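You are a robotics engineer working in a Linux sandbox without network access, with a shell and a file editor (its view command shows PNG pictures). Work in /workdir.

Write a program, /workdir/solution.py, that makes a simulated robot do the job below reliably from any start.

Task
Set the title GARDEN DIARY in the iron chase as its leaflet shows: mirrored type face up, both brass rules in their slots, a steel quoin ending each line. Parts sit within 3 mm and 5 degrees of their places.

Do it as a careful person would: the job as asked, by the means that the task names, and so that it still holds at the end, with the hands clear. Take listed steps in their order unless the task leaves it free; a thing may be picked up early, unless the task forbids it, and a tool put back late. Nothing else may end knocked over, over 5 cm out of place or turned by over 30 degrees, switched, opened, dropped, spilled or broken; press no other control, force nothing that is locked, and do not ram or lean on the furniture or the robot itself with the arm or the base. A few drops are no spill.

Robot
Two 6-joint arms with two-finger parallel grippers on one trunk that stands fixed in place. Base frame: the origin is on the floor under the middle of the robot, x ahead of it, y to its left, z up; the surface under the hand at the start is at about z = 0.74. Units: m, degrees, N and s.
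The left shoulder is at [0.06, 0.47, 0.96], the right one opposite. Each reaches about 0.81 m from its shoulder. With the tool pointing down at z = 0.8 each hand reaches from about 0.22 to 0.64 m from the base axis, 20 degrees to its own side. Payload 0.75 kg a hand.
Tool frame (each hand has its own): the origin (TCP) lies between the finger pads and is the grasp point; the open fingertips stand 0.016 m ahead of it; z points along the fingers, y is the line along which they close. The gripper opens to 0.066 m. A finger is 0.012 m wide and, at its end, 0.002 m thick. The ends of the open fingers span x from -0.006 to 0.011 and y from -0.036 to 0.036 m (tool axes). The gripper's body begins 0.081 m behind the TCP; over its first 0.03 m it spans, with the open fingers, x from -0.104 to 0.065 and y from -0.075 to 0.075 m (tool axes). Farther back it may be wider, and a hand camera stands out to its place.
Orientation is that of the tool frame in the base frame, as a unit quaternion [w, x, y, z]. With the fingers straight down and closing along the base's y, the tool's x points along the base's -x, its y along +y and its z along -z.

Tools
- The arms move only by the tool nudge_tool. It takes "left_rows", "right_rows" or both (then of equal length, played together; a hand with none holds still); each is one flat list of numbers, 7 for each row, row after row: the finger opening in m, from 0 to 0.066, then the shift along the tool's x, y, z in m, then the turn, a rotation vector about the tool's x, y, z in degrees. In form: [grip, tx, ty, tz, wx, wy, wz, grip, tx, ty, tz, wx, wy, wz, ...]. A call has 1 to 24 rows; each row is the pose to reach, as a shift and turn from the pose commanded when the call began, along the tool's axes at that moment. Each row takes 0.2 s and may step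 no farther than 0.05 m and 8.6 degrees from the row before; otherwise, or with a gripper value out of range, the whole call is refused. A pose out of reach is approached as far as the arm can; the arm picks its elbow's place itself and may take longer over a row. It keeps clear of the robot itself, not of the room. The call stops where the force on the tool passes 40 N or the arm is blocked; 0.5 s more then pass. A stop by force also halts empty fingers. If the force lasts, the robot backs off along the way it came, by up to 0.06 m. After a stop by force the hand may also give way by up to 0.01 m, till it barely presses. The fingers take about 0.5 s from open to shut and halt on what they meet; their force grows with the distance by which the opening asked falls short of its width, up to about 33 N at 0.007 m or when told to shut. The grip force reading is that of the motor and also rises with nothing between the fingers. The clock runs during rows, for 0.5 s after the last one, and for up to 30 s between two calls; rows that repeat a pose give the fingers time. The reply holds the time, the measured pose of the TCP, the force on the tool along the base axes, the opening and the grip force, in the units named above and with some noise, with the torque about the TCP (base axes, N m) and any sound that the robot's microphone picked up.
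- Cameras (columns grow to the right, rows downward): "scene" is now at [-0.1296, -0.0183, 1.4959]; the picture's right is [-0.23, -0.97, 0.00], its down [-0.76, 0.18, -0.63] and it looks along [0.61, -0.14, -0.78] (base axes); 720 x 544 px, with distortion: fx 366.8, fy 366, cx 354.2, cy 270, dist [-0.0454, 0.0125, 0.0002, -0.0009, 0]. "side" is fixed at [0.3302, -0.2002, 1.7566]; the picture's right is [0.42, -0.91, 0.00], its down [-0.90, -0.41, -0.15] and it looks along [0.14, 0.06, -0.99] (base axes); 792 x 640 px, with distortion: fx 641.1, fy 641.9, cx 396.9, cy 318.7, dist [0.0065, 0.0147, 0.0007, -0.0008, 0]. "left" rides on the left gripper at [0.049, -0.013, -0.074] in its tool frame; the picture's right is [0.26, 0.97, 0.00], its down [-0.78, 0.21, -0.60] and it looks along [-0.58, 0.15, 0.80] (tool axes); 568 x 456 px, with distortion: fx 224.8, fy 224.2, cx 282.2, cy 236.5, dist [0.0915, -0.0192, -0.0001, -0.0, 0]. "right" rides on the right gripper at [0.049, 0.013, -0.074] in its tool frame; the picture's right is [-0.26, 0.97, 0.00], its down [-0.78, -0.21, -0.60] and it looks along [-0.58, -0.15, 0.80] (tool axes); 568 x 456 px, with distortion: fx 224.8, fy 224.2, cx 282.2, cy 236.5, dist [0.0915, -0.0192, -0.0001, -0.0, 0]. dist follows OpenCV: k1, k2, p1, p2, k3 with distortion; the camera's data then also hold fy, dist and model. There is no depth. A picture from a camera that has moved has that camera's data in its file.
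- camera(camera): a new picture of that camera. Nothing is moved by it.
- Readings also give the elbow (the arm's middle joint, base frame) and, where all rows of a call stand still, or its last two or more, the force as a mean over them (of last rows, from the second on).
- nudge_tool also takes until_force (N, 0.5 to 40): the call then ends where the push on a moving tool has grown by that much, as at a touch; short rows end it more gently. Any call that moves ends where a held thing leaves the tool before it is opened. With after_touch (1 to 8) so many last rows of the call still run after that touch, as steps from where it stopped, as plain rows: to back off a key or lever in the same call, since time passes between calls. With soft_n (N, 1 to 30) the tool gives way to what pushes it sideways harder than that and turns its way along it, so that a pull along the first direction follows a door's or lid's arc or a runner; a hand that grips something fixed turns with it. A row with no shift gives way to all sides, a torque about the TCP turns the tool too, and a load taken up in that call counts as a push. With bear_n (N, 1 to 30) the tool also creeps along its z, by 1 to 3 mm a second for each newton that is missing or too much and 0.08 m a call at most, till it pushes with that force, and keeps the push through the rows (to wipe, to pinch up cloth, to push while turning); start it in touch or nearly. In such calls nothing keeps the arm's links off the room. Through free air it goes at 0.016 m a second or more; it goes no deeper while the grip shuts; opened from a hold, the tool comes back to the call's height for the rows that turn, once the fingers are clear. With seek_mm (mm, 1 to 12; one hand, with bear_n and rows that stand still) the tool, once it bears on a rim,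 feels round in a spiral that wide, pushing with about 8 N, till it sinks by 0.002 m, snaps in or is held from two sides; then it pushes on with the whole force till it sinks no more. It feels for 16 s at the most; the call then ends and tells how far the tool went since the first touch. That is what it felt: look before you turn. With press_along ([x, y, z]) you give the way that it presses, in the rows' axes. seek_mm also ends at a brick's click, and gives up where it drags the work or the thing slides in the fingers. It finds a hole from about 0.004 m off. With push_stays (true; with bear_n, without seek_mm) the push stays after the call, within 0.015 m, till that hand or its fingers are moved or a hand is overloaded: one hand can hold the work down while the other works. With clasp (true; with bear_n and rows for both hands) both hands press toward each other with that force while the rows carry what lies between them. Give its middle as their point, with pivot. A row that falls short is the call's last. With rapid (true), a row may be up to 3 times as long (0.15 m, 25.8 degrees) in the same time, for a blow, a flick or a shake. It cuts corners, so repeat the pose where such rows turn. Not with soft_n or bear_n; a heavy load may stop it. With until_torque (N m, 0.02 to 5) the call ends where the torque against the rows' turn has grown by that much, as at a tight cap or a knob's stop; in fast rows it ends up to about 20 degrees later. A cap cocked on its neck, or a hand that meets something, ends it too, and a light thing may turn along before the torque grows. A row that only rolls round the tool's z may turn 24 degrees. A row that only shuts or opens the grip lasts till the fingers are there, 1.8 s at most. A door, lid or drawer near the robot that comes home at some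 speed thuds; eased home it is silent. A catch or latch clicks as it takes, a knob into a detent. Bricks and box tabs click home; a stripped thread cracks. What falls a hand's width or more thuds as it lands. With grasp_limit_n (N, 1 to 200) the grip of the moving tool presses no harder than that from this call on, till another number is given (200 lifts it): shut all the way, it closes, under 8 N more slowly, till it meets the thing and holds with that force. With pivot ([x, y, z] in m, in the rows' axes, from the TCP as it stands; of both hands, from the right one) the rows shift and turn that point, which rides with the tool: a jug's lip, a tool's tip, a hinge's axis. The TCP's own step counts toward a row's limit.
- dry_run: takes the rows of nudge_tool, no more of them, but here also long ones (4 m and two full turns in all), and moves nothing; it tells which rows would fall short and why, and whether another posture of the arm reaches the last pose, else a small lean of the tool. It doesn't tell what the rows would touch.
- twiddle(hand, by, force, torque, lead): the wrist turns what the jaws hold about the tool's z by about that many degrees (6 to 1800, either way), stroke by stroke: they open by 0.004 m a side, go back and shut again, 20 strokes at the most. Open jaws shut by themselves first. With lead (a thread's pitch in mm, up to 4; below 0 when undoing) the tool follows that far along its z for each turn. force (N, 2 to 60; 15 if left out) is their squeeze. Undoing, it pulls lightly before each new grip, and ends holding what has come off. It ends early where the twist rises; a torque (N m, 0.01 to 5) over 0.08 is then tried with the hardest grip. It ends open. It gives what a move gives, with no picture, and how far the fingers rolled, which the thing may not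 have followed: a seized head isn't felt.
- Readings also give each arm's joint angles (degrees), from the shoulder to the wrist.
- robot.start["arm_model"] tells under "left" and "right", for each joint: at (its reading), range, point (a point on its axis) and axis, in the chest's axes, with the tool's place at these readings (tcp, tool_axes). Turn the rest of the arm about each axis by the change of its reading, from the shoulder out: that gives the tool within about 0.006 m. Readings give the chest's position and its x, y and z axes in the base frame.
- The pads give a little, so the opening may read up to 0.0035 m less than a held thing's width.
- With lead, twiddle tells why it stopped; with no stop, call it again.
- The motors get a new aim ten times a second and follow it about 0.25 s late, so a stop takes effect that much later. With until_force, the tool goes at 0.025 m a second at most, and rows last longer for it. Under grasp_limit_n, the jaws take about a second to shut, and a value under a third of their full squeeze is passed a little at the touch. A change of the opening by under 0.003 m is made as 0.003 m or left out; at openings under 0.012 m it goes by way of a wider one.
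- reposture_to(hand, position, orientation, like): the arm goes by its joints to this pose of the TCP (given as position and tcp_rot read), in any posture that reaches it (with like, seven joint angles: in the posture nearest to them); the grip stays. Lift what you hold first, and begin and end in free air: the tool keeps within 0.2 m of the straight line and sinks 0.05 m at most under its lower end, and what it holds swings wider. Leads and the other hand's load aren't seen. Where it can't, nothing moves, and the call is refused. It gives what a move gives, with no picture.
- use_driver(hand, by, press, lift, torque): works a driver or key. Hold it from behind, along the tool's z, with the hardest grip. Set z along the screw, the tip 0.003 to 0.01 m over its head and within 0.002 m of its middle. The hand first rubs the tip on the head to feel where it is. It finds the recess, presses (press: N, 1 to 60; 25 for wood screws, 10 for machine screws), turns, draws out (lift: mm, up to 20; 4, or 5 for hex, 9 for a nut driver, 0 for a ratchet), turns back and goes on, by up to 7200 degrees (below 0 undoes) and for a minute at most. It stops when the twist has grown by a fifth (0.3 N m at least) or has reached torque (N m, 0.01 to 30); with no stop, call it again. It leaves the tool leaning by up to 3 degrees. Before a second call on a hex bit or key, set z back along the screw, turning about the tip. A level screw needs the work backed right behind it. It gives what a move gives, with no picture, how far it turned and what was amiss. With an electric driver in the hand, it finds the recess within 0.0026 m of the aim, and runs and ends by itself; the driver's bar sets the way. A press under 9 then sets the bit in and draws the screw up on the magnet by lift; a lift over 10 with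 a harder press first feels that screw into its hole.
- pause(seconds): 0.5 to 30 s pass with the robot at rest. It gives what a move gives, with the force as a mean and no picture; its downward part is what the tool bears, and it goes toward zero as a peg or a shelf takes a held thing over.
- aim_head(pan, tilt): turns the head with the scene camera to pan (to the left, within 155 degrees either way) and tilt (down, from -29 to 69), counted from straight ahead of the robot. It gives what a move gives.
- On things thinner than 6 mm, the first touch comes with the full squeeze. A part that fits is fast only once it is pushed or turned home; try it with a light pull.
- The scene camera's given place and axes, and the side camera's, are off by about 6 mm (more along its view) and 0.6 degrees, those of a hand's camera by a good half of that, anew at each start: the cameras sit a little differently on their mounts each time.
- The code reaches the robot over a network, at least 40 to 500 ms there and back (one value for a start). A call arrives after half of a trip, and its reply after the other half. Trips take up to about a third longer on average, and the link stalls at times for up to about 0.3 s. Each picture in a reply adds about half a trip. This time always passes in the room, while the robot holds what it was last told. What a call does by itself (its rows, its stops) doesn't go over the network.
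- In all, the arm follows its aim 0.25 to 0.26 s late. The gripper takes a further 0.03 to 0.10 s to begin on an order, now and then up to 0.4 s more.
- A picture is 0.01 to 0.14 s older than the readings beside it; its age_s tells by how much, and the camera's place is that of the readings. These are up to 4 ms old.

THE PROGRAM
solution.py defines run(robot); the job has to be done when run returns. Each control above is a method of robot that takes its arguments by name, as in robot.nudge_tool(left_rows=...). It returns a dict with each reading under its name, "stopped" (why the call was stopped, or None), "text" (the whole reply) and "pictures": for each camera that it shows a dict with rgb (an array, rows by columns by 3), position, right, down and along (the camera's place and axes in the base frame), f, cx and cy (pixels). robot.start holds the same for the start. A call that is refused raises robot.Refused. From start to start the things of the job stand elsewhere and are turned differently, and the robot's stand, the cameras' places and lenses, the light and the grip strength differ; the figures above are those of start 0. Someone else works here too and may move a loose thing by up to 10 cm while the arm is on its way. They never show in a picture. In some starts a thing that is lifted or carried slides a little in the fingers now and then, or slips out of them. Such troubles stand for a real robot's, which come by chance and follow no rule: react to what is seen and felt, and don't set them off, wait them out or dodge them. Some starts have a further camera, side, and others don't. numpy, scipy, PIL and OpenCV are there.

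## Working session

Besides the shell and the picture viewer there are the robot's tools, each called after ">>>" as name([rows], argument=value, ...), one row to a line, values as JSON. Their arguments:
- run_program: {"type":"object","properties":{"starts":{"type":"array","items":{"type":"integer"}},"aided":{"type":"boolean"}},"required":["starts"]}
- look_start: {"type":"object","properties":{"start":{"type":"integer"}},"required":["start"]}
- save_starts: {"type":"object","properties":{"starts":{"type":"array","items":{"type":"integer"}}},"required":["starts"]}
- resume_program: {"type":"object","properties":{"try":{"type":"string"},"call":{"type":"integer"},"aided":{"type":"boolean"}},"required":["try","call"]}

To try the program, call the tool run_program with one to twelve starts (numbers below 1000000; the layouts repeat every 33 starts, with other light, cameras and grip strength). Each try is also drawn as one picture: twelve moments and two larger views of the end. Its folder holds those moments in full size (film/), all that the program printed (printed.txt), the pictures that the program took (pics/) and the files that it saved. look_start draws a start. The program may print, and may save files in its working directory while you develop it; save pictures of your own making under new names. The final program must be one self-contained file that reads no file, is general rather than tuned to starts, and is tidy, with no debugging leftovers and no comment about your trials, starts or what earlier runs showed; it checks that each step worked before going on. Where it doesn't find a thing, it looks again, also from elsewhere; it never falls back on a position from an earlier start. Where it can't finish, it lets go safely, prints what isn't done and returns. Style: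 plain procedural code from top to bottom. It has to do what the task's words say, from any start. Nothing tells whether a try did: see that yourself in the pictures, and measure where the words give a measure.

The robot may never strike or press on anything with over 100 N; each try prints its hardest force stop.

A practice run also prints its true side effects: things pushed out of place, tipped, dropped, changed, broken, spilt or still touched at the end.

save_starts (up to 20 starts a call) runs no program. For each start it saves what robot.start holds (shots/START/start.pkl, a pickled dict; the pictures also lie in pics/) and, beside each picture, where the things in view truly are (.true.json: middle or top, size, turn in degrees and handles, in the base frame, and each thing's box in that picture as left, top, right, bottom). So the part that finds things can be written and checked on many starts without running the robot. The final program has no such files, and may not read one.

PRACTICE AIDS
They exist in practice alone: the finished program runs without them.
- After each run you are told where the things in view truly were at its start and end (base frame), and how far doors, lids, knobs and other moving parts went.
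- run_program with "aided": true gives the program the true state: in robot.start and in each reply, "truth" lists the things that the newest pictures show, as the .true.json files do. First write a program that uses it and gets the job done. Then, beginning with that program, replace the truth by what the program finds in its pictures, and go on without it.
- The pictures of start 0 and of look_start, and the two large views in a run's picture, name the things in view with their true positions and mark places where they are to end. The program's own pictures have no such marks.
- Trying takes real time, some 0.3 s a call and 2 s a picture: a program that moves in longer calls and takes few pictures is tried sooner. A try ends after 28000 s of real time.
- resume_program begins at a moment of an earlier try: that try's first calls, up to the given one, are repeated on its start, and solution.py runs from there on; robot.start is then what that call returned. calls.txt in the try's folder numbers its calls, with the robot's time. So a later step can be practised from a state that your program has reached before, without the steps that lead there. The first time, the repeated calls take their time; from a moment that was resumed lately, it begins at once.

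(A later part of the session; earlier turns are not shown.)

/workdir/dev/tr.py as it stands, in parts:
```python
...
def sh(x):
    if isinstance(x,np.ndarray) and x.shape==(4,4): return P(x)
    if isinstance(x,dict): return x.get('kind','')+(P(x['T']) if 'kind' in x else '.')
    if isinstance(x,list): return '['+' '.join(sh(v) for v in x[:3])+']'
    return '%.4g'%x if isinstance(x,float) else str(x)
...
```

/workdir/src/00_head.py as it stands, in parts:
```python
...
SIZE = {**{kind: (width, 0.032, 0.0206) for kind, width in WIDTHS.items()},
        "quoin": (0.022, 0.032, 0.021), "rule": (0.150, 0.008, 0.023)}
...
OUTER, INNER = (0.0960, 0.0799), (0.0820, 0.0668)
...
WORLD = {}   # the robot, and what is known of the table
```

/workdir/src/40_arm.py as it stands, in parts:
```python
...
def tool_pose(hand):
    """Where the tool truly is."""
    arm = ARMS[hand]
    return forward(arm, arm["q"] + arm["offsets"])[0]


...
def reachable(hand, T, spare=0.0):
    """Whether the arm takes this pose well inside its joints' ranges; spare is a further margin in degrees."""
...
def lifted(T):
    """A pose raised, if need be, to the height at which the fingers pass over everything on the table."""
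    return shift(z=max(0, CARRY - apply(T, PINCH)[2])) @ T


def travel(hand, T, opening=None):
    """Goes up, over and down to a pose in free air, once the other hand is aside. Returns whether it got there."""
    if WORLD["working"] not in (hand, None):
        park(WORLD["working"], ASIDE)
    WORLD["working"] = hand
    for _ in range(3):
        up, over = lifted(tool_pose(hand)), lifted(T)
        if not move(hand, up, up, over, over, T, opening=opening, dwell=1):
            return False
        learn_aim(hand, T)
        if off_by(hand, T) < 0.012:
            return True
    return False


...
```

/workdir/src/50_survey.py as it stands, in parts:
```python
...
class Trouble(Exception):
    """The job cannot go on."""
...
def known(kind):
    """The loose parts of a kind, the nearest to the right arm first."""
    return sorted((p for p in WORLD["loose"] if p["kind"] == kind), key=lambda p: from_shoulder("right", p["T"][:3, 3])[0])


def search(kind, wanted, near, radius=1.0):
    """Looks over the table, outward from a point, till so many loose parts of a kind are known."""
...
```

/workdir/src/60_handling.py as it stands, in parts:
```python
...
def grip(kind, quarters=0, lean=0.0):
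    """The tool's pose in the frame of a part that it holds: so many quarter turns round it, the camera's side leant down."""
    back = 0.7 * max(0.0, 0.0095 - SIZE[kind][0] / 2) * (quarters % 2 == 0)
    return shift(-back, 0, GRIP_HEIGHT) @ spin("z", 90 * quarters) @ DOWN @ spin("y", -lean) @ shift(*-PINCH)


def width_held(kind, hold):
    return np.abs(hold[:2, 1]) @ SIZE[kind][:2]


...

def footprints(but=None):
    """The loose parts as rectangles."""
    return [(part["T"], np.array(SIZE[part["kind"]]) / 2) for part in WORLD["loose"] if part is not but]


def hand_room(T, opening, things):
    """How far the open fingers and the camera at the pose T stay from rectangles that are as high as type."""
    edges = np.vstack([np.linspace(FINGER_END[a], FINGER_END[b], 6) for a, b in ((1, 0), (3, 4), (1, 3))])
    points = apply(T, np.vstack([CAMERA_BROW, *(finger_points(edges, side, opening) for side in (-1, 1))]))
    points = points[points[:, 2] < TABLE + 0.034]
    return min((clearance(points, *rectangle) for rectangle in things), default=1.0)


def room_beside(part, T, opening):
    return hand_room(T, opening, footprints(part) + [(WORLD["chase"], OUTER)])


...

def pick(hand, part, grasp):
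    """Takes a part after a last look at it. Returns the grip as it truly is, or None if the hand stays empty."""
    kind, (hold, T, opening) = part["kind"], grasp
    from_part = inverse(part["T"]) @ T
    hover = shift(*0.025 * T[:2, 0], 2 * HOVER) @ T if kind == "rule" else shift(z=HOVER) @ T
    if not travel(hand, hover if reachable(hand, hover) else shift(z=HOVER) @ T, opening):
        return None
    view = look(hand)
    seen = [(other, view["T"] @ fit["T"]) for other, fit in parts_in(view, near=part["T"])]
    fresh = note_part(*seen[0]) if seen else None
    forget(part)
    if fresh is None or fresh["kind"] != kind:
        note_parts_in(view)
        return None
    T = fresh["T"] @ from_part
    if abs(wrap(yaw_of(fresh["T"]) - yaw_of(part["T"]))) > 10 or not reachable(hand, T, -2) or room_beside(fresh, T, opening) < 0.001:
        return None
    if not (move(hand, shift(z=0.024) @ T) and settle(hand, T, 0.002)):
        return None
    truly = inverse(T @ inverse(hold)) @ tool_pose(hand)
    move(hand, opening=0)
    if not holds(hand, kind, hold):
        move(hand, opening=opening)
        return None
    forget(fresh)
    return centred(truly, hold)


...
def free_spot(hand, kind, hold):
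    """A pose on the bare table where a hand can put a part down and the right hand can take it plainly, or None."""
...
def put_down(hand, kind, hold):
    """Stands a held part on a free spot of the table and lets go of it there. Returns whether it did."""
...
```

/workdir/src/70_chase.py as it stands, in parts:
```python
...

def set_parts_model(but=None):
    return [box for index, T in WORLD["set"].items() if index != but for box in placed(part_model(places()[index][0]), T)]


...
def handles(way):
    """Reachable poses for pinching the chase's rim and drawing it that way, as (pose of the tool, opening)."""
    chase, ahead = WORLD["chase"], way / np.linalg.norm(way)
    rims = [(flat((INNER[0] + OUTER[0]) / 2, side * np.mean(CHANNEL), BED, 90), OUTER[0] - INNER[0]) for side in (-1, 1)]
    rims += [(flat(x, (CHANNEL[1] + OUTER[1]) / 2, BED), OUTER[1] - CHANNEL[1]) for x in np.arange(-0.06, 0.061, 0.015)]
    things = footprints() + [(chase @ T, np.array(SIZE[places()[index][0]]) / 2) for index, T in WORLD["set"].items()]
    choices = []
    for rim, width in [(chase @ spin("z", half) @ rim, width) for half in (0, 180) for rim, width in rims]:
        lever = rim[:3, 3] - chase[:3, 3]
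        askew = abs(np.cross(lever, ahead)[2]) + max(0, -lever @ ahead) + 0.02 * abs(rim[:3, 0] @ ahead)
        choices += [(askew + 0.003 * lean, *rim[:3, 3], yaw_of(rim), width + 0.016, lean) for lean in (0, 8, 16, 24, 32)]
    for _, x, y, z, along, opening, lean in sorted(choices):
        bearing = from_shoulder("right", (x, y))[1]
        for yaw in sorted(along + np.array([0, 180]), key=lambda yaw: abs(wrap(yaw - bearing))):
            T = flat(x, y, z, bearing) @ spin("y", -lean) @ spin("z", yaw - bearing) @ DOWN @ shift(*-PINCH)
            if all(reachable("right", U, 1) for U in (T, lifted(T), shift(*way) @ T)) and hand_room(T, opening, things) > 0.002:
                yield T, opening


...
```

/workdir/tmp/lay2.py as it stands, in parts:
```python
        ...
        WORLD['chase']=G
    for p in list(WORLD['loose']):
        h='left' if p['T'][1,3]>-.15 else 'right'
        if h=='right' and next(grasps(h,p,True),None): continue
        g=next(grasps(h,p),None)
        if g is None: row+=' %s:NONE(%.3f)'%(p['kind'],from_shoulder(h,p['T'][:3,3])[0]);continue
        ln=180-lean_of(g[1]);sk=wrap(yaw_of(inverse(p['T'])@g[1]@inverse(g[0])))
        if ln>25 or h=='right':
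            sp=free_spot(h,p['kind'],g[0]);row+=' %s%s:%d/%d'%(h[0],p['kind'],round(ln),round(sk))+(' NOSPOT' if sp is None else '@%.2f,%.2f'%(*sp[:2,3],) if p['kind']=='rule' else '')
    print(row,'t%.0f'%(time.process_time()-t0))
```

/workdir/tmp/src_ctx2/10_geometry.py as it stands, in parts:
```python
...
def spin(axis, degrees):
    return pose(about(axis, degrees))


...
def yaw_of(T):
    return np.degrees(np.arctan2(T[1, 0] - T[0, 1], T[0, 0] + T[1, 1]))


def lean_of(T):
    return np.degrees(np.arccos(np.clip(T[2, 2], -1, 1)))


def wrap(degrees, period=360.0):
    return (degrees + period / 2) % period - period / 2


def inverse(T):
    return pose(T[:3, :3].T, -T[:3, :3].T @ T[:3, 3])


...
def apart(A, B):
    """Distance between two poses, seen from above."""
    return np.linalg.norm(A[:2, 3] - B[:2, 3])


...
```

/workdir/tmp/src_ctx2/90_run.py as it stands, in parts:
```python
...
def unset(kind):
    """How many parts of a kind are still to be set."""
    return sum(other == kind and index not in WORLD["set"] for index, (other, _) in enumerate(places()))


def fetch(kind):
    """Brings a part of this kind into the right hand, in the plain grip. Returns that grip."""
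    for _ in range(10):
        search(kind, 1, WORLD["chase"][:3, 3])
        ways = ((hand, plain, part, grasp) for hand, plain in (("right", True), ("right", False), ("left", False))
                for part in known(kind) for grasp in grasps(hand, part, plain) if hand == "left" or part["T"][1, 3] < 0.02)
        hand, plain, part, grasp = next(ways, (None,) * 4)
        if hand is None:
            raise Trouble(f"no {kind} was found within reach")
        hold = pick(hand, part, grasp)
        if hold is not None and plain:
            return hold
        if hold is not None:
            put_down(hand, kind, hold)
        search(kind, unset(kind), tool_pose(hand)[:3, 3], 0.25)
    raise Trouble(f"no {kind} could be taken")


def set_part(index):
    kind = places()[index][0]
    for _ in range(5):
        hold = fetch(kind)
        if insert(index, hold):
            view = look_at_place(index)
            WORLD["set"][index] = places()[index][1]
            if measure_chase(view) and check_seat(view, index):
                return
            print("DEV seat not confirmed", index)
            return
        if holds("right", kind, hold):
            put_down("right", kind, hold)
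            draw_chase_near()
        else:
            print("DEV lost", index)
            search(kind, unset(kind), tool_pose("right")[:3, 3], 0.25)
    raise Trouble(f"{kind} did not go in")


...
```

```bash
cd /workdir && export OPENBLAS_NUM_THREADS=1 && python - <<'P'
s=open('src/70_chase.py').read()
s=s.replace("0.02 * abs(rim[:3, 0] @ ahead)","0.06 * abs(rim[:3, 0] @ ahead)")
open('src/70_chase.py','w').write(s)

s=open('src/60_handling.py').read()
a=s.index('def footprints');b=s.index('def hand_room')
s=s[:a]+'''def footprints(*but):
    """The loose parts as rectangles."""
    return [(part["T"], np.array(SIZE[part["kind"]]) / 2) for part in WORLD["loose"] if not any(part is other for other in but)]


'''+s[b:]
a=s.index('def room_beside');b=s.index('def pick')
s=s[:a]+'''def room_beside(parts, T, opening):
    return hand_room(T, opening, footprints(*parts) + [(WORLD["chase"], OUTER)])


def easiest_grasp(parts, ignoring=()):
    """The easiest way for either hand to take one of these parts, or None.

    The plain grasp is the one in which parts are set. Others come in leant or askew, and the jaws turn the part straight."""
    ways = [(-100, "right", number, 0, 0, 0, 1) for number in range(len(parts))]
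    for number, part in enumerate(parts):
        short = part["kind"] != "rule"
        ways += [(abs(lean) + 2.5 * abs(skew) + 8 * (quarters % 2) - 20 * spare, hand, number, quarters, lean, skew, spare)
                 for hand in HANDS for quarters in range(0, 4, 2 - short) for lean in (0, 10, -10, 20, -20, 30, -30, 40, 45)
                 for skew in (0, 12, -12, 24, -24)[:1 + 4 * short] for spare in (1, -1.5)]
    for cost, hand, number, quarters, lean, skew, spare in sorted(ways):
        part = parts[number]
        hold = grip(part["kind"], quarters, lean)
        T = part["T"] @ spin("z", skew) @ hold
        if reachable(hand, T, spare) and reachable(hand, lifted(T), spare):
            span = width_held(part["kind"], spin("z", skew) @ hold)
            for opening in (span + 0.018, span + 0.011):
                if room_beside([part, *ignoring], T, opening) > 0.003:
                    return dict(hand=hand, part=part, hold=hold, T=T, opening=opening, plain=cost == -100)
    return None


'''+s[b:]
s=s.replace('''def pick(hand, part, grasp):''','''def pick(grasp):''')
s=s.replace('''    kind, (hold, T, opening) = part["kind"], grasp
    from_part = inverse(part["T"]) @ T
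''','''    hand, part, hold, T, opening = (grasp[key] for key in ("hand", "part", "hold", "T", "opening"))
    kind, from_part = part["kind"], inverse(part["T"]) @ T
''')
s=s.replace("room_beside(fresh, T, opening)","room_beside([fresh], T, opening)")
open('src/60_handling.py','w').write(s)

s=open('src/90_run.py').read()
a=s.index('def fetch');b=s.index('def set_part')
s=s[:a]+'''def next_grasp(kind):
    """A grasp of a part of this kind or, where none has room round it, of a part that stands in the way."""
    parts = known(kind)
    grasp = easiest_grasp(parts)
    if grasp is not None or not parts:
        return grasp
    near = [other for other in WORLD["loose"] if other["kind"] != kind and apart(other["T"], parts[0]["T"]) < 0.15]
    for other in sorted(near, key=lambda other: apart(other["T"], parts[0]["T"])):
        grasp = easiest_grasp(parts, [other]) and easiest_grasp([other])
        if grasp is not None:
            return grasp
    return None


def fetch(kind):
    """Brings a part of this kind into the right hand, in the plain grip. Returns that grip."""
    for _ in range(10):
        search(kind, 1, WORLD["chase"][:3, 3])
        grasp = next_grasp(kind)
        if grasp is None:
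            raise Trouble(f"no {kind} was found within reach")
        hand, taken = grasp["hand"], grasp["part"]["kind"]
        hold = pick(grasp)
        if hold is not None and grasp["plain"] and taken == kind:
            return hold
        if hold is not None:
            put_down(hand, taken, hold)
        search(taken, unset(taken), tool_pose(hand)[:3, 3], 0.25)
    raise Trouble(f"no {kind} could be taken")


'''+s[b:]
s=s.replace("    for _ in range(5):\n        hold = fetch(kind)","    for _ in range(3):\n        hold = fetch(kind)")
open('src/90_run.py','w').write(s)

s=open('dev/tr.py').read()
s=s.replace("    if isinstance(x,dict): return","    if isinstance(x,dict) and 'part' in x: return '%s %s ln%.0f%s'%(x['hand'],sh(x['part']),180-lean_of(x['T']),' plain'*x['plain'])\n    if isinstance(x,dict): return")
open('dev/tr.py','w').write(s)
s=open('tmp/lay2.py').read()
a=s.index("    for p in list(WORLD['loose']):\n        h=")
s=s[:a]+'''    for p in list(WORLD['loose']):
        g=easiest_grasp([p])
        if g is None:
            keep=WORLD['loose'];WORLD['loose']=[q for q in keep if q is p or q['kind'] in ('Y','quoin','rule')];g=next_grasp(p['kind']);WORLD['loose']=keep
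            row+=' %s:NONE(%s)'%(p['kind'],g and g['part']['kind']);continue
        if g['plain']: continue
        h=g['hand'];ln=180-lean_of(g['T']);sk=wrap(yaw_of(inverse(p['T'])@g['T']@inverse(g['hold'])))
        if ln>25 or h=='right':
            sp=free_spot(h,p['kind'],g['hold']);row+=' %s%s:%d/%d'%(h[0],p['kind'],round(ln),round(sk))+(' NOSPOT' if sp is None else '')
    print(row,'t%.0f'%(time.process_time()-t0))
'''
open('tmp/lay2.py','w').write(s)
P
python tmp/lay2.py | cut -c1-200 | grep -E "NO|r[A-Z]|t[3-9]|t[1-9][0-9]"; ./build.sh dev
```

```text
0 ch(0.53,-0.16,-9) ->(0.45,-0.20) room 21 h(-60,-61) ln0 pull51 rR:45/-24 rquoin:30/0 t3
2 ch(0.52,-0.11,-90) ->(0.41,-0.16) room 15 h(29,-61) ln0 pull22 lR:40/-24 rI:10/0 t2
3 ch(0.65,-0.10,-7) ->(0.38,-0.12) room 11 h(-89,-27) ln7 pull13 rI:10/0 t2
18 ch(0.51,-0.10,9) ->(0.39,-0.13) room 14 h(-88,-27) ln0 pull4 R:NONE(R) t1
20 ch(0.44,-0.11,0) ->(0.39,-0.14) room 12 h(-89,-27) ln0 pull28 lR:40/-24 rD:10/0 rI:10/0 t4
25 ch(0.58,-0.08,-3) ->(0.38,-0.12) room 12 h(-88,-27) ln0 pull12 lR:30/0 rI:10/0 t2
32 ch(0.57,-0.16,17) ->(0.44,-0.19) room 12 h(-89,27) ln0 pull3 rR:45/-24 rI:10/0 lquoin:30/0 t4
```

>>> run_program(starts=[132,133,134,135,136,140,144,150,152,154,157,164])

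```text
start 132: the program ran to its end; ended at 200 s after 79 calls; force stops 0; side effects: none; picture: runs/021_start132/film.png
truly, at the start (base frame, m): iron chase middle [0.527, -0.156, 0.748], turned -9.0 degrees; letter g type middle [0.528, 0.063, 0.756], turned -98.0 degrees; letter a type middle [0.437, -0.343, 0.756], turned -110.0 degrees; letter r type middle [0.592, 0.005, 0.756], turned -100.0 degrees; letter d type middle [0.49, -0.412, 0.756], turned -98.0 degrees; letter e type middle [0.463, 0.121, 0.756], turned -90.0 degrees; letter n type middle [0.358, -0.38, 0.756], turned -105.0 degrees; leaf ornament middle [0.345, -0.432, 0.756], turned -110.0 degrees; letter d type middle [0.456, 0.014, 0.756], turned -94.0 degrees; letter i type middle [0.503, -0.36, 0.756], turned -100.0 degrees; letter a type middle [0.531, 0.117, 0.756], turned -92.0 degrees; letter r type middle [0.411, -0.448, 0.756], turned -106.0 degrees; letter y type middle [0.46, 0.067, 0.756], turned -94.0 degrees; leaf ornament middle [0.424, -0.396, 0.756], turned -106.0 degrees; brass rule middle [0.42, -0.502, 0.756], turned -14.0 degrees; steel quoin middle [0.524, 0.009, 0.755], turned -98.0 degrees
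truly, at the end (base frame, m): iron chase middle [0.527, -0.156, 0.748], turned -9.0 degrees; letter g type middle [0.528, 0.063, 0.756], turned -98.0 degrees; letter a type middle [0.437, -0.343, 0.756], turned -110.0 degrees; letter r type middle [0.592, 0.005, 0.756], turned -100.0 degrees; letter d type middle [0.49, -0.412, 0.756], turned -98.0 degrees; letter e type middle [0.463, 0.121, 0.756], turned -90.0 degrees; letter n type middle [0.358, -0.38, 0.756], turned -105.0 degrees; leaf ornament middle [0.345, -0.432, 0.756], turned -110.0 degrees; letter d type middle [0.456, 0.014, 0.756], turned -94.0 degrees; letter i type middle [0.503, -0.36, 0.756], turned -100.0 degrees; letter a type middle [0.531, 0.117, 0.756], turned -92.0 degrees; letter r type middle [0.411, -0.448, 0.756], turned -106.0 degrees; letter y type middle [0.46, 0.067, 0.756], turned -94.0 degrees; leaf ornament middle [0.424, -0.396, 0.756], turned -106.0 degrees; brass rule middle [0.42, -0.502, 0.756], turned -14.0 degrees; steel quoin middle [0.524, 0.009, 0.755], turned -98.0 degrees
Traceback (most recent call last):
  File "solution.py", line 1393, in run
    try: fn(rec)
         ~~^^^^^
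  File "solution.py", line 1339, in run
    prepare()
    ~~~~~~~^^
  File "solution.py", line 1332, in prepare
    draw_chase_near()
    ~~~~~~~~~~~~~~~^^
  File "solution.py", line 1377, in f
    r = fn(*a, **kw)
  File "solution.py", line 1168, in draw_chase_near
    raise Trouble("the chase could not be drawn into reach")
<run_path>.Trouble: the chase could not be drawn into reach

calls 79 pics 37 real 283 cpu 60

start 133: the program ran to its end; ended at 182 s after 64 calls; force stops 0; side effects: none; picture: runs/021_start133/film.png
truly, at the start (base frame, m): iron chase middle [0.564, -0.157, 0.748], turned 4.0 degrees; letter g type middle [0.542, 0.108, 0.756], turned -95.0 degrees; letter a type middle [0.534, -0.334, 0.756], turned -95.0 degrees; letter r type middle [0.61, 0.054, 0.756], turned -97.0 degrees; letter d type middle [0.603, -0.387, 0.756], turned -84.0 degrees; letter e type middle [0.475, 0.163, 0.756], turned -87.0 degrees; letter n type middle [0.467, -0.389, 0.756], turned -90.0 degrees; leaf ornament middle [0.468, -0.443, 0.756], turned -96.0 degrees; letter d type middle [0.474, 0.055, 0.756], turned -91.0 degrees; letter i type middle [0.602, -0.333, 0.756], turned -85.0 degrees; letter a type middle [0.543, 0.162, 0.756], turned -89.0 degrees; letter r type middle [0.536, -0.442, 0.756], turned -91.0 degrees; letter y type middle [0.474, 0.109, 0.756], turned -90.0 degrees; leaf ornament middle [0.535, -0.388, 0.756], turned -91.0 degrees; brass rule middle [0.559, -0.492, 0.756], turned 1.0 degrees; steel quoin middle [0.542, 0.054, 0.755], turned -95.0 degrees
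truly, at the end (base frame, m): iron chase middle [0.635, -0.179, 0.748], turned 8.0 degrees; letter g type middle [0.542, 0.108, 0.756], turned -95.0 degrees; letter a type middle [0.534, -0.334, 0.756], turned -95.0 degrees; letter r type middle [0.61, 0.054, 0.756], turned -97.0 degrees; letter d type middle [0.603, -0.387, 0.756], turned -84.0 degrees; letter e type middle [0.475, 0.163, 0.756], turned -87.0 degrees; letter n type middle [0.467, -0.389, 0.756], turned -90.0 degrees; leaf ornament middle [0.468, -0.443, 0.756], turned -96.0 degrees; letter d type middle [0.474, 0.055, 0.756], turned -91.0 degrees; letter i type middle [0.602, -0.333, 0.756], turned -85.0 degrees; letter a type middle [0.543, 0.162, 0.756], turned -89.0 degrees; letter r type middle [0.536, -0.442, 0.756], turned -91.0 degrees; letter y type middle [0.474, 0.109, 0.756], turned -90.0 degrees; leaf ornament middle [0.535, -0.388, 0.756], turned -91.0 degrees; brass rule middle [0.559, -0.492, 0.756], turned 1.0 degrees; steel quoin middle [0.542, 0.054, 0.755], turned -95.0 degrees
Traceback (most recent call last):
  File "solution.py", line 1393, in run
    try: fn(rec)
         ~~^^^^^
  File "solution.py", line 1339, in run
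    prepare()
    ~~~~~~~^^
  File "solution.py", line 1332, in prepare
    draw_chase_near()
    ~~~~~~~~~~~~~~~^^
  File "solution.py", line 1377, in f
    r = fn(*a, **kw)
  File "solution.py", line 1168, in draw_chase_near
    raise Trouble("the chase could not be drawn into reach")
<run_path>.Trouble: the chase could not be drawn into reach

calls 64 pics 30 real 240 cpu 42

start 134: the program ran to its end; ended at 1522 s after 611 calls; force stops 0; side effects: none; picture: runs/021_start134/film.png
truly, at the start (base frame, m): iron chase middle [0.523, -0.114, 0.748], turned -90.0 degrees; letter g type middle [0.587, 0.14, 0.756], turned -95.0 degrees; letter a type middle [0.568, -0.304, 0.756], turned -96.0 degrees; letter r type middle [0.655, 0.086, 0.756], turned -97.0 degrees; letter d type middle [0.636, -0.358, 0.756], turned -85.0 degrees; letter e type middle [0.519, 0.194, 0.756], turned -86.0 degrees; letter n type middle [0.5, -0.358, 0.756], turned -91.0 degrees; leaf ornament middle [0.5, -0.412, 0.756], turned -97.0 degrees; letter d type middle [0.519, 0.086, 0.756], turned -90.0 degrees; letter i type middle [0.636, -0.304, 0.756], turned -86.0 degrees; letter a type middle [0.587, 0.194, 0.756], turned -88.0 degrees; letter r type middle [0.568, -0.412, 0.756], turned -92.0 degrees; letter y type middle [0.519, 0.14, 0.756], turned -90.0 degrees; leaf ornament middle [0.568, -0.358, 0.756], turned -92.0 degrees; brass rule middle [0.59, -0.462, 0.756], turned 0.0 degrees; steel quoin middle [0.587, 0.086, 0.755], turned -94.0 degrees
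truly, at the end (base frame, m): iron chase middle [0.398, -0.135, 0.748], turned -95.0 degrees; letter g type middle [0.42, -0.207, 0.758], turned -95.0 degrees; letter a type middle [0.422, -0.181, 0.758], turned -94.0 degrees; letter r type middle [0.372, -0.123, 0.758], turned -95.0 degrees; letter d type middle [0.367, -0.186, 0.758], turned -95.0 degrees; letter e type middle [0.432, -0.067, 0.755], turned -111.0 degrees; letter n type middle [0.428, -0.106, 0.759], turned 85.0 degrees; leaf ornament middle [0.365, -0.206, 0.758], turned -95.0 degrees; letter d type middle [0.426, -0.136, 0.758], turned -94.0 degrees; letter i type middle [0.369, -0.168, 0.758], turned 85.0 degrees; letter a type middle [0.37, -0.147, 0.758], turned -95.0 degrees; letter r type middle [0.424, -0.157, 0.758], turned -94.0 degrees; letter y type middle [0.374, -0.102, 0.758], turned -95.0 degrees; leaf ornament middle [0.376, -0.082, 0.758], turned -95.0 degrees; brass rule middle [0.461, -0.14, 0.758], turned -95.0 degrees; steel quoin middle [0.587, 0.086, 0.755], turned -94.0 degrees
DEV seat not confirmed 5
STOPPED 609 stopped in row 5 (right hand): the held thing left the tool; the commanded pose is now the measured one
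DEV lost 15
Traceback (most recent call last):
  File "solution.py", line 1393, in run
    try: fn(rec)
         ~~^^^^^
  File "solution.py", line 1341, in run
    set_part(index)
    ~~~~~~~~^^^^^^^
  File "solution.py", line 1377, in f
    r = fn(*a, **kw)
  File "solution.py", line 1321, in set_part
    raise Trouble(f"{kind} did not go in")
<run_path>.Trouble: quoin did not go in

calls 611 pics 112 real 1218 cpu 72

start 135: the program ran to its end; ended at 186 s after 80 calls; force stops 0; side effects: none; picture: runs/021_start135/film.png
truly, at the start (base frame, m): iron chase middle [0.652, -0.099, 0.748], turned -7.0 degrees; letter g type middle [0.494, 0.134, 0.756], turned -94.0 degrees; letter a type middle [0.573, -0.295, 0.756], turned -120.0 degrees; letter r type middle [0.563, 0.081, 0.756], turned -96.0 degrees; letter d type middle [0.613, -0.372, 0.756], turned -109.0 degrees; letter e type middle [0.426, 0.187, 0.756], turned -86.0 degrees; letter n type middle [0.489, -0.316, 0.756], turned -115.0 degrees; leaf ornament middle [0.467, -0.366, 0.756], turned -121.0 degrees; letter d type middle [0.427, 0.079, 0.756], turned -90.0 degrees; letter i type middle [0.635, -0.323, 0.756], turned -110.0 degrees; letter a type middle [0.494, 0.188, 0.756], turned -88.0 degrees; letter r type middle [0.529, -0.393, 0.756], turned -116.0 degrees; letter y type middle [0.426, 0.133, 0.756], turned -89.0 degrees; leaf ornament middle [0.551, -0.344, 0.756], turned -116.0 degrees; brass rule middle [0.529, -0.448, 0.756], turned -24.0 degrees; steel quoin middle [0.495, 0.08, 0.755], turned -93.0 degrees
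truly, at the end (base frame, m): iron chase middle [0.492, -0.118, 0.748], turned -14.0 degrees; letter g type middle [0.494, 0.134, 0.756], turned -94.0 degrees; letter a type middle [0.573, -0.295, 0.756], turned -120.0 degrees; letter r type middle [0.563, 0.081, 0.756], turned -96.0 degrees; letter d type middle [0.613, -0.372, 0.756], turned -109.0 degrees; letter e type middle [0.426, 0.187, 0.756], turned -86.0 degrees; letter n type middle [0.489, -0.316, 0.756], turned -115.0 degrees; leaf ornament middle [0.467, -0.366, 0.756], turned -121.0 degrees; letter d type middle [0.427, 0.079, 0.756], turned -90.0 degrees; letter i type middle [0.635, -0.323, 0.756], turned -110.0 degrees; letter a type middle [0.494, 0.188, 0.756], turned -88.0 degrees; letter r type middle [0.529, -0.393, 0.756], turned -116.0 degrees; letter y type middle [0.426, 0.133, 0.756], turned -89.0 degrees; leaf ornament middle [0.551, -0.344, 0.756], turned -116.0 degrees; brass rule middle [0.529, -0.448, 0.756], turned -24.0 degrees; steel quoin middle [0.495, 0.08, 0.755], turned -93.0 degrees
STOPPED 57 stopped in row 14 (right hand): the arm was blocked; the commanded pose is now the measured one
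Traceback (most recent call last):
  File "solution.py", line 1393, in run
    try: fn(rec)
         ~~^^^^^
  File "solution.py", line 1339, in run
    prepare()
    ~~~~~~~^^
  File "solution.py", line 1332, in prepare
    draw_chase_near()
    ~~~~~~~~~~~~~~~^^
  File "solution.py", line 1377, in f
    r = fn(*a, **kw)
  File "solution.py", line 1168, in draw_chase_near
    raise Trouble("the chase could not be drawn into reach")
<run_path>.Trouble: the chase could not be drawn into reach

calls 80 pics 30 real 234 cpu 35

start 136: the program ran to its end; ended at 168 s after 64 calls; force stops 0; side effects: none; picture: runs/021_start136/film.png
truly, at the start (base frame, m): iron chase middle [0.503, -0.157, 0.748], turned -1.0 degrees; letter g type middle [0.463, 0.116, 0.756], turned -99.0 degrees; letter a type middle [0.469, -0.33, 0.756], turned -106.0 degrees; letter r type middle [0.526, 0.056, 0.756], turned -101.0 degrees; letter d type middle [0.526, -0.394, 0.756], turned -94.0 degrees; letter e type middle [0.4, 0.175, 0.756], turned -91.0 degrees; letter n type middle [0.392, -0.371, 0.756], turned -101.0 degrees; leaf ornament middle [0.383, -0.424, 0.756], turned -107.0 degrees; letter d type middle [0.391, 0.068, 0.756], turned -95.0 degrees; letter i type middle [0.536, -0.341, 0.756], turned -96.0 degrees; letter a type middle [0.467, 0.17, 0.756], turned -93.0 degrees; letter r type middle [0.45, -0.436, 0.756], turned -102.0 degrees; letter y type middle [0.395, 0.121, 0.756], turned -95.0 degrees; leaf ornament middle [0.459, -0.383, 0.756], turned -102.0 degrees; brass rule middle [0.463, -0.489, 0.756], turned -10.0 degrees; steel quoin middle [0.459, 0.062, 0.755], turned -99.0 degrees
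truly, at the end (base frame, m): iron chase middle [0.503, -0.157, 0.748], turned -1.0 degrees; letter g type middle [0.463, 0.116, 0.756], turned -99.0 degrees; letter a type middle [0.469, -0.33, 0.756], turned -106.0 degrees; letter r type middle [0.526, 0.056, 0.756], turned -101.0 degrees; letter d type middle [0.526, -0.394, 0.756], turned -94.0 degrees; letter e type middle [0.4, 0.175, 0.756], turned -91.0 degrees; letter n type middle [0.392, -0.371, 0.756], turned -101.0 degrees; leaf ornament middle [0.383, -0.424, 0.756], turned -107.0 degrees; letter d type middle [0.391, 0.068, 0.756], turned -95.0 degrees; letter i type middle [0.536, -0.341, 0.756], turned -96.0 degrees; letter a type middle [0.467, 0.17, 0.756], turned -93.0 degrees; letter r type middle [0.45, -0.436, 0.756], turned -102.0 degrees; letter y type middle [0.395, 0.121, 0.756], turned -95.0 degrees; leaf ornament middle [0.459, -0.383, 0.756], turned -102.0 degrees; brass rule middle [0.463, -0.489, 0.756], turned -10.0 degrees; steel quoin middle [0.459, 0.062, 0.755], turned -99.0 degrees
Traceback (most recent call last):
  File "solution.py", line 1393, in run
    try: fn(rec)
         ~~^^^^^
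  File "solution.py", line 1339, in run
    prepare()
    ~~~~~~~^^
  File "solution.py", line 1332, in prepare
    draw_chase_near()
    ~~~~~~~~~~~~~~~^^
  File "solution.py", line 1377, in f
    r = fn(*a, **kw)
  File "solution.py", line 1168, in draw_chase_near
    raise Trouble("the chase could not be drawn into reach")
<run_path>.Trouble: the chase could not be drawn into reach

calls 64 pics 30 real 237 cpu 39

start 140: the program ran to its end; ended at 986 s after 434 calls; force stops 0; side effects: none; picture: runs/021_start140/film.png
truly, at the start (base frame, m): iron chase middle [0.399, -0.153, 0.748], turned -179.0 degrees; letter g type middle [0.445, 0.104, 0.756], turned -96.0 degrees; letter a type middle [0.393, -0.381, 0.756], turned -71.0 degrees; letter r type middle [0.512, 0.049, 0.756], turned -98.0 degrees; letter d type middle [0.477, -0.402, 0.756], turned -60.0 degrees; letter e type middle [0.379, 0.16, 0.756], turned -88.0 degrees; letter n type middle [0.353, -0.458, 0.756], turned -66.0 degrees; leaf ornament middle [0.376, -0.507, 0.756], turned -72.0 degrees; letter d type middle [0.376, 0.052, 0.756], turned -92.0 degrees; letter i type middle [0.455, -0.352, 0.756], turned -61.0 degrees; letter a type middle [0.447, 0.158, 0.756], turned -90.0 degrees; letter r type middle [0.438, -0.479, 0.756], turned -67.0 degrees; letter y type middle [0.377, 0.106, 0.756], turned -91.0 degrees; leaf ornament middle [0.415, -0.43, 0.756], turned -67.0 degrees; brass rule middle [0.479, -0.515, 0.756], turned 25.0 degrees; steel quoin middle [0.444, 0.05, 0.755], turned -96.0 degrees
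truly, at the end (base frame, m): iron chase middle [0.399, -0.153, 0.748], turned -179.0 degrees; letter g type middle [0.329, -0.181, 0.758], turned -179.0 degrees; letter a type middle [0.355, -0.181, 0.758], turned -179.0 degrees; letter r type middle [0.407, -0.126, 0.758], turned -180.0 degrees; letter d type middle [0.401, -0.18, 0.758], turned -179.0 degrees; letter e type middle [0.421, -0.18, 0.758], turned -179.0 degrees; letter n type middle [0.444, -0.18, 0.758], turned -179.0 degrees; leaf ornament middle [0.325, -0.126, 0.758], turned -180.0 degrees; letter d type middle [0.345, -0.126, 0.758], turned -180.0 degrees; letter i type middle [0.363, -0.126, 0.758], turned -180.0 degrees; letter a type middle [0.383, -0.126, 0.758], turned -180.0 degrees; letter r type middle [0.379, -0.18, 0.758], turned -179.0 degrees; letter y type middle [0.428, -0.125, 0.758], turned -180.0 degrees; leaf ornament middle [0.447, -0.125, 0.758], turned -180.0 degrees; brass rule middle [0.399, -0.216, 0.758], turned 1.0 degrees; steel quoin middle [0.469, -0.125, 0.757], turned -179.0 degrees
DEV seat not confirmed 14
calls 434 pics 82 real 765 cpu 51

start 144: the program ran to its end; ended at 186 s after 74 calls; force stops 0; side effects: chase is still touched; picture: runs/021_start144/film.png
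truly, at the start (base frame, m): iron chase middle [0.579, -0.147, 0.748], turned 160.0 degrees; letter g type middle [0.516, 0.114, 0.756], turned -109.0 degrees; letter a type middle [0.534, -0.341, 0.756], turned -100.0 degrees; letter r type middle [0.569, 0.045, 0.756], turned -111.0 degrees; letter d type middle [0.597, -0.401, 0.756], turned -89.0 degrees; letter e type middle [0.463, 0.182, 0.756], turned -100.0 degrees; letter n type middle [0.462, -0.39, 0.756], turned -96.0 degrees; leaf ornament middle [0.457, -0.443, 0.756], turned -101.0 degrees; letter d type middle [0.437, 0.077, 0.756], turned -104.0 degrees; letter i type middle [0.602, -0.347, 0.756], turned -90.0 degrees; letter a type middle [0.529, 0.166, 0.756], turned -102.0 degrees; letter r type middle [0.525, -0.449, 0.756], turned -96.0 degrees; letter y type middle [0.45, 0.13, 0.756], turned -104.0 degrees; leaf ornament middle [0.53, -0.395, 0.756], turned -96.0 degrees; brass rule middle [0.543, -0.501, 0.756], turned -5.0 degrees; steel quoin middle [0.503, 0.061, 0.755], turned -108.0 degrees
truly, at the end (base frame, m): iron chase middle [0.47, -0.169, 0.748], turned 156.0 degrees; letter g type middle [0.516, 0.114, 0.756], turned -109.0 degrees; letter a type middle [0.534, -0.341, 0.756], turned -100.0 degrees; letter r type middle [0.569, 0.045, 0.756], turned -111.0 degrees; letter d type middle [0.597, -0.401, 0.756], turned -89.0 degrees; letter e type middle [0.463, 0.182, 0.756], turned -100.0 degrees; letter n type middle [0.462, -0.39, 0.756], turned -96.0 degrees; leaf ornament middle [0.457, -0.443, 0.756], turned -101.0 degrees; letter d type middle [0.437, 0.077, 0.756], turned -104.0 degrees; letter i type middle [0.602, -0.347, 0.756], turned -90.0 degrees; letter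 a type middle [0.529, 0.166, 0.756], turned -102.0 degrees; letter r type middle [0.525, -0.449, 0.756], turned -96.0 degrees; letter y type middle [0.45, 0.13, 0.756], turned -104.0 degrees; leaf ornament middle [0.53, -0.395, 0.756], turned -96.0 degrees; brass rule middle [0.543, -0.501, 0.756], turned -5.0 degrees; steel quoin middle [0.503, 0.061, 0.755], turned -108.0 degrees
Traceback (most recent call last):
  File "solution.py", line 1393, in run
    try: fn(rec)
         ~~^^^^^
  File "solution.py", line 1339, in run
    prepare()
    ~~~~~~~^^
  File "solution.py", line 1332, in prepare
    draw_chase_near()
    ~~~~~~~~~~~~~~~^^
  File "solution.py", line 1377, in f
    r = fn(*a, **kw)
  File "solution.py", line 1168, in draw_chase_near
    raise Trouble("the chase could not be drawn into reach")
<run_path>.Trouble: the chase could not be drawn into reach

calls 74 pics 30 real 243 cpu 38

start 150: the program ran to its end; ended at 1070 s after 458 calls; force stops 2, the hardest at 40 N; side effects: none; picture: runs/021_start150/film.png
truly, at the start (base frame, m): iron chase middle [0.507, -0.101, 0.748], turned 9.0 degrees; letter g type middle [0.579, 0.118, 0.756], turned -100.0 degrees; letter a type middle [0.445, -0.262, 0.756], turned -93.0 degrees; letter r type middle [0.642, 0.058, 0.756], turned -102.0 degrees; letter d type middle [0.516, -0.312, 0.756], turned -81.0 degrees; letter e type middle [0.517, 0.178, 0.756], turned -91.0 degrees; letter n type middle [0.38, -0.319, 0.756], turned -88.0 degrees; leaf ornament middle [0.383, -0.373, 0.756], turned -93.0 degrees; letter d type middle [0.507, 0.07, 0.756], turned -95.0 degrees; letter i type middle [0.513, -0.258, 0.756], turned -83.0 degrees; letter a type middle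 [0.584, 0.172, 0.756], turned -94.0 degrees; letter r type middle [0.451, -0.369, 0.756], turned -89.0 degrees; letter y type middle [0.512, 0.124, 0.756], turned -95.0 degrees; leaf ornament middle [0.448, -0.315, 0.756], turned -89.0 degrees; brass rule middle [0.476, -0.418, 0.756], turned 3.0 degrees; steel quoin middle [0.575, 0.064, 0.755], turned -99.0 degrees
truly, at the end (base frame, m): iron chase middle [0.388, -0.136, 0.748], turned 4.0 degrees; letter g type middle [0.455, -0.104, 0.758], turned 4.0 degrees; letter a type middle [0.429, -0.106, 0.758], turned 4.0 degrees; letter r type middle [0.148, 0.166, 0.056], turned -52.0 degrees; letter d type middle [0.384, -0.109, 0.758], turned 4.0 degrees; letter e type middle [0.363, -0.11, 0.758], turned 4.0 degrees; letter n type middle [0.34, -0.112, 0.758], turned 4.0 degrees; leaf ornament middle [0.463, -0.159, 0.758], turned 3.0 degrees; letter d type middle [0.442, -0.16, 0.758], turned 4.0 degrees; letter i type middle [0.425, -0.161, 0.758], turned 4.0 degrees; letter a type middle [0.404, -0.162, 0.758], turned 4.0 degrees; letter r type middle [0.406, -0.108, 0.758], turned 4.0 degrees; letter y type middle [0.512, 0.124, 0.756], turned -95.0 degrees; leaf ornament middle [0.448, -0.315, 0.756], turned -89.0 degrees; brass rule middle [0.476, -0.418, 0.756], turned 3.0 degrees; steel quoin middle [0.575, 0.064, 0.755], turned -99.0 degrees
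STOPPED 384 stopped in row 10 (right hand): the force on the tool passed its limit at 40 N (the readings are from after th
STOPPED 392 stopped in row 11 (right hand): the force on the tool passed its limit at 40 N (the readings are from after th
STOPPED 393 stopped in row 9 (right hand): the arm was blocked; the commanded pose is now the measured one
STOPPED 406 stopped in row 7 (right hand): the arm was blocked (hand on something outside); the commanded pose is now the 
Traceback (most recent call last):
  File "solution.py", line 1393, in run
    try: fn(rec)
         ~~^^^^^
  File "solution.py", line 1341, in run
    set_part(index)
    ~~~~~~~~^^^^^^^
  File "solution.py", line 1377, in f
    r = fn(*a, **kw)
  File "solution.py", line 1307, in set_part
    hold = fetch(kind)
  File "solution.py", line 1377, in f
    r = fn(*a, **kw)
  File "solution.py", line 1293, in fetch
    raise Trouble(f"no {kind} was found within reach")
<run_path>.Trouble: no R was found within reach

calls 458 pics 134 real 850 cpu 78

start 152: the program ran to its end; ended at 193 s after 78 calls; force stops 0; side effects: none; picture: runs/021_start152/film.png
truly, at the start (base frame, m): iron chase middle [0.439, -0.113, 0.748], turned 0.0 degrees; letter g type middle [0.566, 0.123, 0.756], turned -99.0 degrees; letter a type middle [0.589, -0.287, 0.756], turned -109.0 degrees; letter r type middle [0.63, 0.064, 0.756], turned -101.0 degrees; letter d type middle [0.643, -0.356, 0.756], turned -98.0 degrees; letter e type middle [0.502, 0.182, 0.756], turned -91.0 degrees; letter n type middle [0.51, -0.324, 0.756], turned -105.0 degrees; leaf ornament middle [0.498, -0.376, 0.756], turned -110.0 degrees; letter d type middle [0.494, 0.074, 0.756], turned -95.0 degrees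; letter i type middle [0.655, -0.303, 0.756], turned -99.0 degrees; letter a type middle [0.57, 0.177, 0.756], turned -93.0 degrees; letter r type middle [0.564, -0.392, 0.756], turned -105.0 degrees; letter y type middle [0.498, 0.128, 0.756], turned -94.0 degrees; leaf ornament middle [0.577, -0.34, 0.756], turned -105.0 degrees; brass rule middle [0.574, -0.446, 0.756], turned -14.0 degrees; steel quoin middle [0.562, 0.069, 0.755], turned -98.0 degrees
truly, at the end (base frame, m): iron chase middle [0.439, -0.113, 0.748], turned 0.0 degrees; letter g type middle [0.566, 0.123, 0.756], turned -99.0 degrees; letter a type middle [0.589, -0.287, 0.756], turned -109.0 degrees; letter r type middle [0.63, 0.064, 0.756], turned -101.0 degrees; letter d type middle [0.643, -0.356, 0.756], turned -98.0 degrees; letter e type middle [0.502, 0.182, 0.756], turned -91.0 degrees; letter n type middle [0.51, -0.324, 0.756], turned -105.0 degrees; leaf ornament middle [0.498, -0.376, 0.756], turned -110.0 degrees; letter d type middle [0.494, 0.074, 0.756], turned -95.0 degrees; letter i type middle [0.655, -0.303, 0.756], turned -99.0 degrees; letter a type middle [0.57, 0.177, 0.756], turned -93.0 degrees; letter r type middle [0.564, -0.392, 0.756], turned -105.0 degrees; letter y type middle [0.498, 0.128, 0.756], turned -94.0 degrees; leaf ornament middle [0.577, -0.34, 0.756], turned -105.0 degrees; brass rule middle [0.574, -0.446, 0.756], turned -14.0 degrees; steel quoin middle [0.562, 0.069, 0.755], turned -98.0 degrees
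Traceback (most recent call last):
  File "solution.py", line 1393, in run
    try: fn(rec)
         ~~^^^^^
  File "solution.py", line 1339, in run
    prepare()
    ~~~~~~~^^
  File "solution.py", line 1332, in prepare
    draw_chase_near()
    ~~~~~~~~~~~~~~~^^
  File "solution.py", line 1377, in f
    r = fn(*a, **kw)
  File "solution.py", line 1168, in draw_chase_near
    raise Trouble("the chase could not be drawn into reach")
<run_path>.Trouble: the chase could not be drawn into reach

calls 78 pics 36 real 258 cpu 50

start 154: the program ran to its end; ended at 18 s after 12 calls; force stops 0; side effects: none; picture: runs/021_start154/film.png
truly, at the start (base frame, m): iron chase middle [0.625, -0.153, 0.748], turned 101.0 degrees; letter g type middle [0.511, 0.096, 0.756], turned -83.0 degrees; letter a type middle [0.541, -0.317, 0.756], turned -98.0 degrees; letter r type middle [0.588, 0.058, 0.756], turned -85.0 degrees; letter d type middle [0.607, -0.374, 0.756], turned -87.0 degrees; letter e type middle [0.433, 0.135, 0.756], turned -74.0 degrees; letter n type middle [0.471, -0.369, 0.756], turned -94.0 degrees; leaf ornament middle [0.469, -0.423, 0.756], turned -99.0 degrees; letter d type middle [0.455, 0.03, 0.756], turned -78.0 degrees; letter i type middle [0.609, -0.32, 0.756], turned -88.0 degrees; letter a type middle [0.499, 0.149, 0.756], turned -76.0 degrees; letter r type middle [0.537, -0.425, 0.756], turned -94.0 degrees; letter y type middle [0.444, 0.082, 0.756], turned -78.0 degrees; leaf ornament middle [0.539, -0.371, 0.756], turned -94.0 degrees; brass rule middle [0.557, -0.476, 0.756], turned -2.0 degrees; steel quoin middle [0.522, 0.044, 0.755], turned -82.0 degrees
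truly, at the end (base frame, m): iron chase middle [0.625, -0.153, 0.748], turned 101.0 degrees; letter g type middle [0.511, 0.096, 0.756], turned -83.0 degrees; letter a type middle [0.541, -0.317, 0.756], turned -98.0 degrees; letter r type middle [0.588, 0.058, 0.756], turned -85.0 degrees; letter d type middle [0.607, -0.374, 0.756], turned -87.0 degrees; letter e type middle [0.433, 0.135, 0.756], turned -74.0 degrees; letter n type middle [0.471, -0.369, 0.756], turned -94.0 degrees; leaf ornament middle [0.469, -0.423, 0.756], turned -99.0 degrees; letter d type middle [0.455, 0.03, 0.756], turned -78.0 degrees; letter i type middle [0.609, -0.32, 0.756], turned -88.0 degrees; letter a type middle [0.499, 0.149, 0.756], turned -76.0 degrees; letter r type middle [0.537, -0.425, 0.756], turned -94.0 degrees; letter y type middle [0.444, 0.082, 0.756], turned -78.0 degrees; leaf ornament middle [0.539, -0.371, 0.756], turned -94.0 degrees; brass rule middle [0.557, -0.476, 0.756], turned -2.0 degrees; steel quoin middle [0.522, 0.044, 0.755], turned -82.0 degrees
Traceback (most recent call last):
  File "solution.py", line 1393, in run
    try: fn(rec)
         ~~^^^^^
  File "solution.py", line 1339, in run
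    prepare()
    ~~~~~~~^^
  File "solution.py", line 1327, in prepare
    find_chase_and_trays()
    ~~~~~~~~~~~~~~~~~~~~^^
  File "solution.py", line 777, in find_chase_and_trays
    raise Trouble("the chase and the two trays were not found")
<run_path>.Trouble: the chase and the two trays were not found

calls 12 pics 5 real 17 cpu 4

start 157: the program ran to its end; ended at 170 s after 64 calls; force stops 0; side effects: none; picture: runs/021_start157/film.png
truly, at the start (base frame, m): iron chase middle [0.585, -0.084, 0.748], turned -3.0 degrees; letter g type middle [0.508, 0.14, 0.756], turned -75.0 degrees; letter a type middle [0.542, -0.247, 0.756], turned -93.0 degrees; letter r type middle [0.59, 0.111, 0.756], turned -77.0 degrees; letter d type middle [0.613, -0.297, 0.756], turned -82.0 degrees; letter e type middle [0.426, 0.168, 0.756], turned -67.0 degrees; letter n type middle [0.477, -0.304, 0.756], turned -88.0 degrees; leaf ornament middle [0.48, -0.358, 0.756], turned -94.0 degrees; letter d type middle [0.461, 0.066, 0.756], turned -71.0 degrees; letter i type middle [0.61, -0.243, 0.756], turned -83.0 degrees; letter a type middle [0.49, 0.191, 0.756], turned -69.0 degrees; letter r type middle [0.548, -0.355, 0.756], turned -89.0 degrees; letter y type middle [0.443, 0.117, 0.756], turned -71.0 degrees; leaf ornament middle [0.545, -0.301, 0.756], turned -89.0 degrees; brass rule middle [0.572, -0.403, 0.756], turned 3.0 degrees; steel quoin middle [0.525, 0.089, 0.755], turned -75.0 degrees
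truly, at the end (base frame, m): iron chase middle [0.585, -0.084, 0.748], turned -3.0 degrees; letter g type middle [0.508, 0.14, 0.756], turned -75.0 degrees; letter a type middle [0.542, -0.247, 0.756], turned -93.0 degrees; letter r type middle [0.59, 0.111, 0.756], turned -77.0 degrees; letter d type middle [0.613, -0.297, 0.756], turned -82.0 degrees; letter e type middle [0.426, 0.168, 0.756], turned -67.0 degrees; letter n type middle [0.477, -0.304, 0.756], turned -88.0 degrees; leaf ornament middle [0.48, -0.358, 0.756], turned -94.0 degrees; letter d type middle [0.461, 0.066, 0.756], turned -71.0 degrees; letter i type middle [0.61, -0.243, 0.756], turned -83.0 degrees; letter a type middle [0.49, 0.191, 0.756], turned -69.0 degrees; letter r type middle [0.548, -0.355, 0.756], turned -89.0 degrees; letter y type middle [0.443, 0.117, 0.756], turned -71.0 degrees; leaf ornament middle [0.545, -0.301, 0.756], turned -89.0 degrees; brass rule middle [0.572, -0.403, 0.756], turned 3.0 degrees; steel quoin middle [0.525, 0.089, 0.755], turned -75.0 degrees
Traceback (most recent call last):
  File "solution.py", line 1393, in run
    try: fn(rec)
         ~~^^^^^
  File "solution.py", line 1339, in run
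    prepare()
    ~~~~~~~^^
  File "solution.py", line 1332, in prepare
    draw_chase_near()
    ~~~~~~~~~~~~~~~^^
  File "solution.py", line 1377, in f
    r = fn(*a, **kw)
  File "solution.py", line 1168, in draw_chase_near
    raise Trouble("the chase could not be drawn into reach")
<run_path>.Trouble: the chase could not be drawn into reach

calls 64 pics 30 real 241 cpu 39

start 164: the program ran to its end; ended at 952 s after 466 calls; force stops 0; side effects: none; picture: runs/021_start164/film.png
truly, at the start (base frame, m): iron chase middle [0.573, -0.158, 0.748], turned 17.0 degrees; letter g type middle [0.52, 0.065, 0.756], turned -92.0 degrees; letter a type middle [0.588, -0.331, 0.756], turned -107.0 degrees; letter r type middle [0.591, 0.014, 0.756], turned -94.0 degrees; letter d type middle [0.644, -0.397, 0.756], turned -95.0 degrees; letter e type middle [0.449, 0.115, 0.756], turned -83.0 degrees; letter n type middle [0.511, -0.371, 0.756], turned -102.0 degrees; leaf ornament middle [0.5, -0.424, 0.756], turned -107.0 degrees; letter d type middle [0.455, 0.007, 0.756], turned -87.0 degrees; letter i type middle [0.654, -0.344, 0.756], turned -97.0 degrees; letter a type middle [0.517, 0.119, 0.756], turned -85.0 degrees; letter r type middle [0.567, -0.437, 0.756], turned -103.0 degrees; letter y type middle [0.452, 0.061, 0.756], turned -87.0 degrees; leaf ornament middle [0.577, -0.384, 0.756], turned -103.0 degrees; brass rule middle [0.579, -0.491, 0.756], turned -11.0 degrees; steel quoin middle [0.523, 0.011, 0.755], turned -91.0 degrees
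truly, at the end (base frame, m): iron chase middle [0.397, -0.149, 0.748], turned 14.0 degrees; letter g type middle [0.459, -0.106, 0.758], turned 14.0 degrees; letter a type middle [0.434, -0.112, 0.758], turned 14.0 degrees; letter r type middle [0.394, -0.178, 0.758], turned 14.0 degrees; letter d type middle [0.39, -0.123, 0.758], turned 14.0 degrees; letter e type middle [0.37, -0.127, 0.758], turned 14.0 degrees; letter n type middle [0.348, -0.133, 0.758], turned 14.0 degrees; leaf ornament middle [0.475, -0.158, 0.758], turned 13.0 degrees; letter d type middle [0.455, -0.163, 0.758], turned 14.0 degrees; letter i type middle [0.437, -0.167, 0.758], turned 14.0 degrees; letter a type middle [0.417, -0.172, 0.758], turned 14.0 degrees; letter r type middle [0.411, -0.118, 0.758], turned 14.0 degrees; letter y type middle [0.374, -0.183, 0.758], turned 14.0 degrees; leaf ornament middle [0.355, -0.187, 0.758], turned 14.0 degrees; brass rule middle [0.383, -0.088, 0.758], turned 13.0 degrees; steel quoin middle [0.487, 0.019, 0.755], turned -109.0 degrees
DEV seat not confirmed 14
Traceback (most recent call last):
  File "solution.py", line 1393, in run
    try: fn(rec)
         ~~^^^^^
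  File "solution.py", line 1341, in run
    set_part(index)
    ~~~~~~~~^^^^^^^
  File "solution.py", line 1377, in f
    r = fn(*a, **kw)
  File "solution.py", line 1307, in set_part
    hold = fetch(kind)
  File "solution.py", line 1377, in f
    r = fn(*a, **kw)
  File "solution.py", line 1301, in fetch
    raise Trouble(f"no {kind} could be taken")
<run_path>.Trouble: no quoin could be taken

calls 466 pics 82 real 758 cpu 57
```

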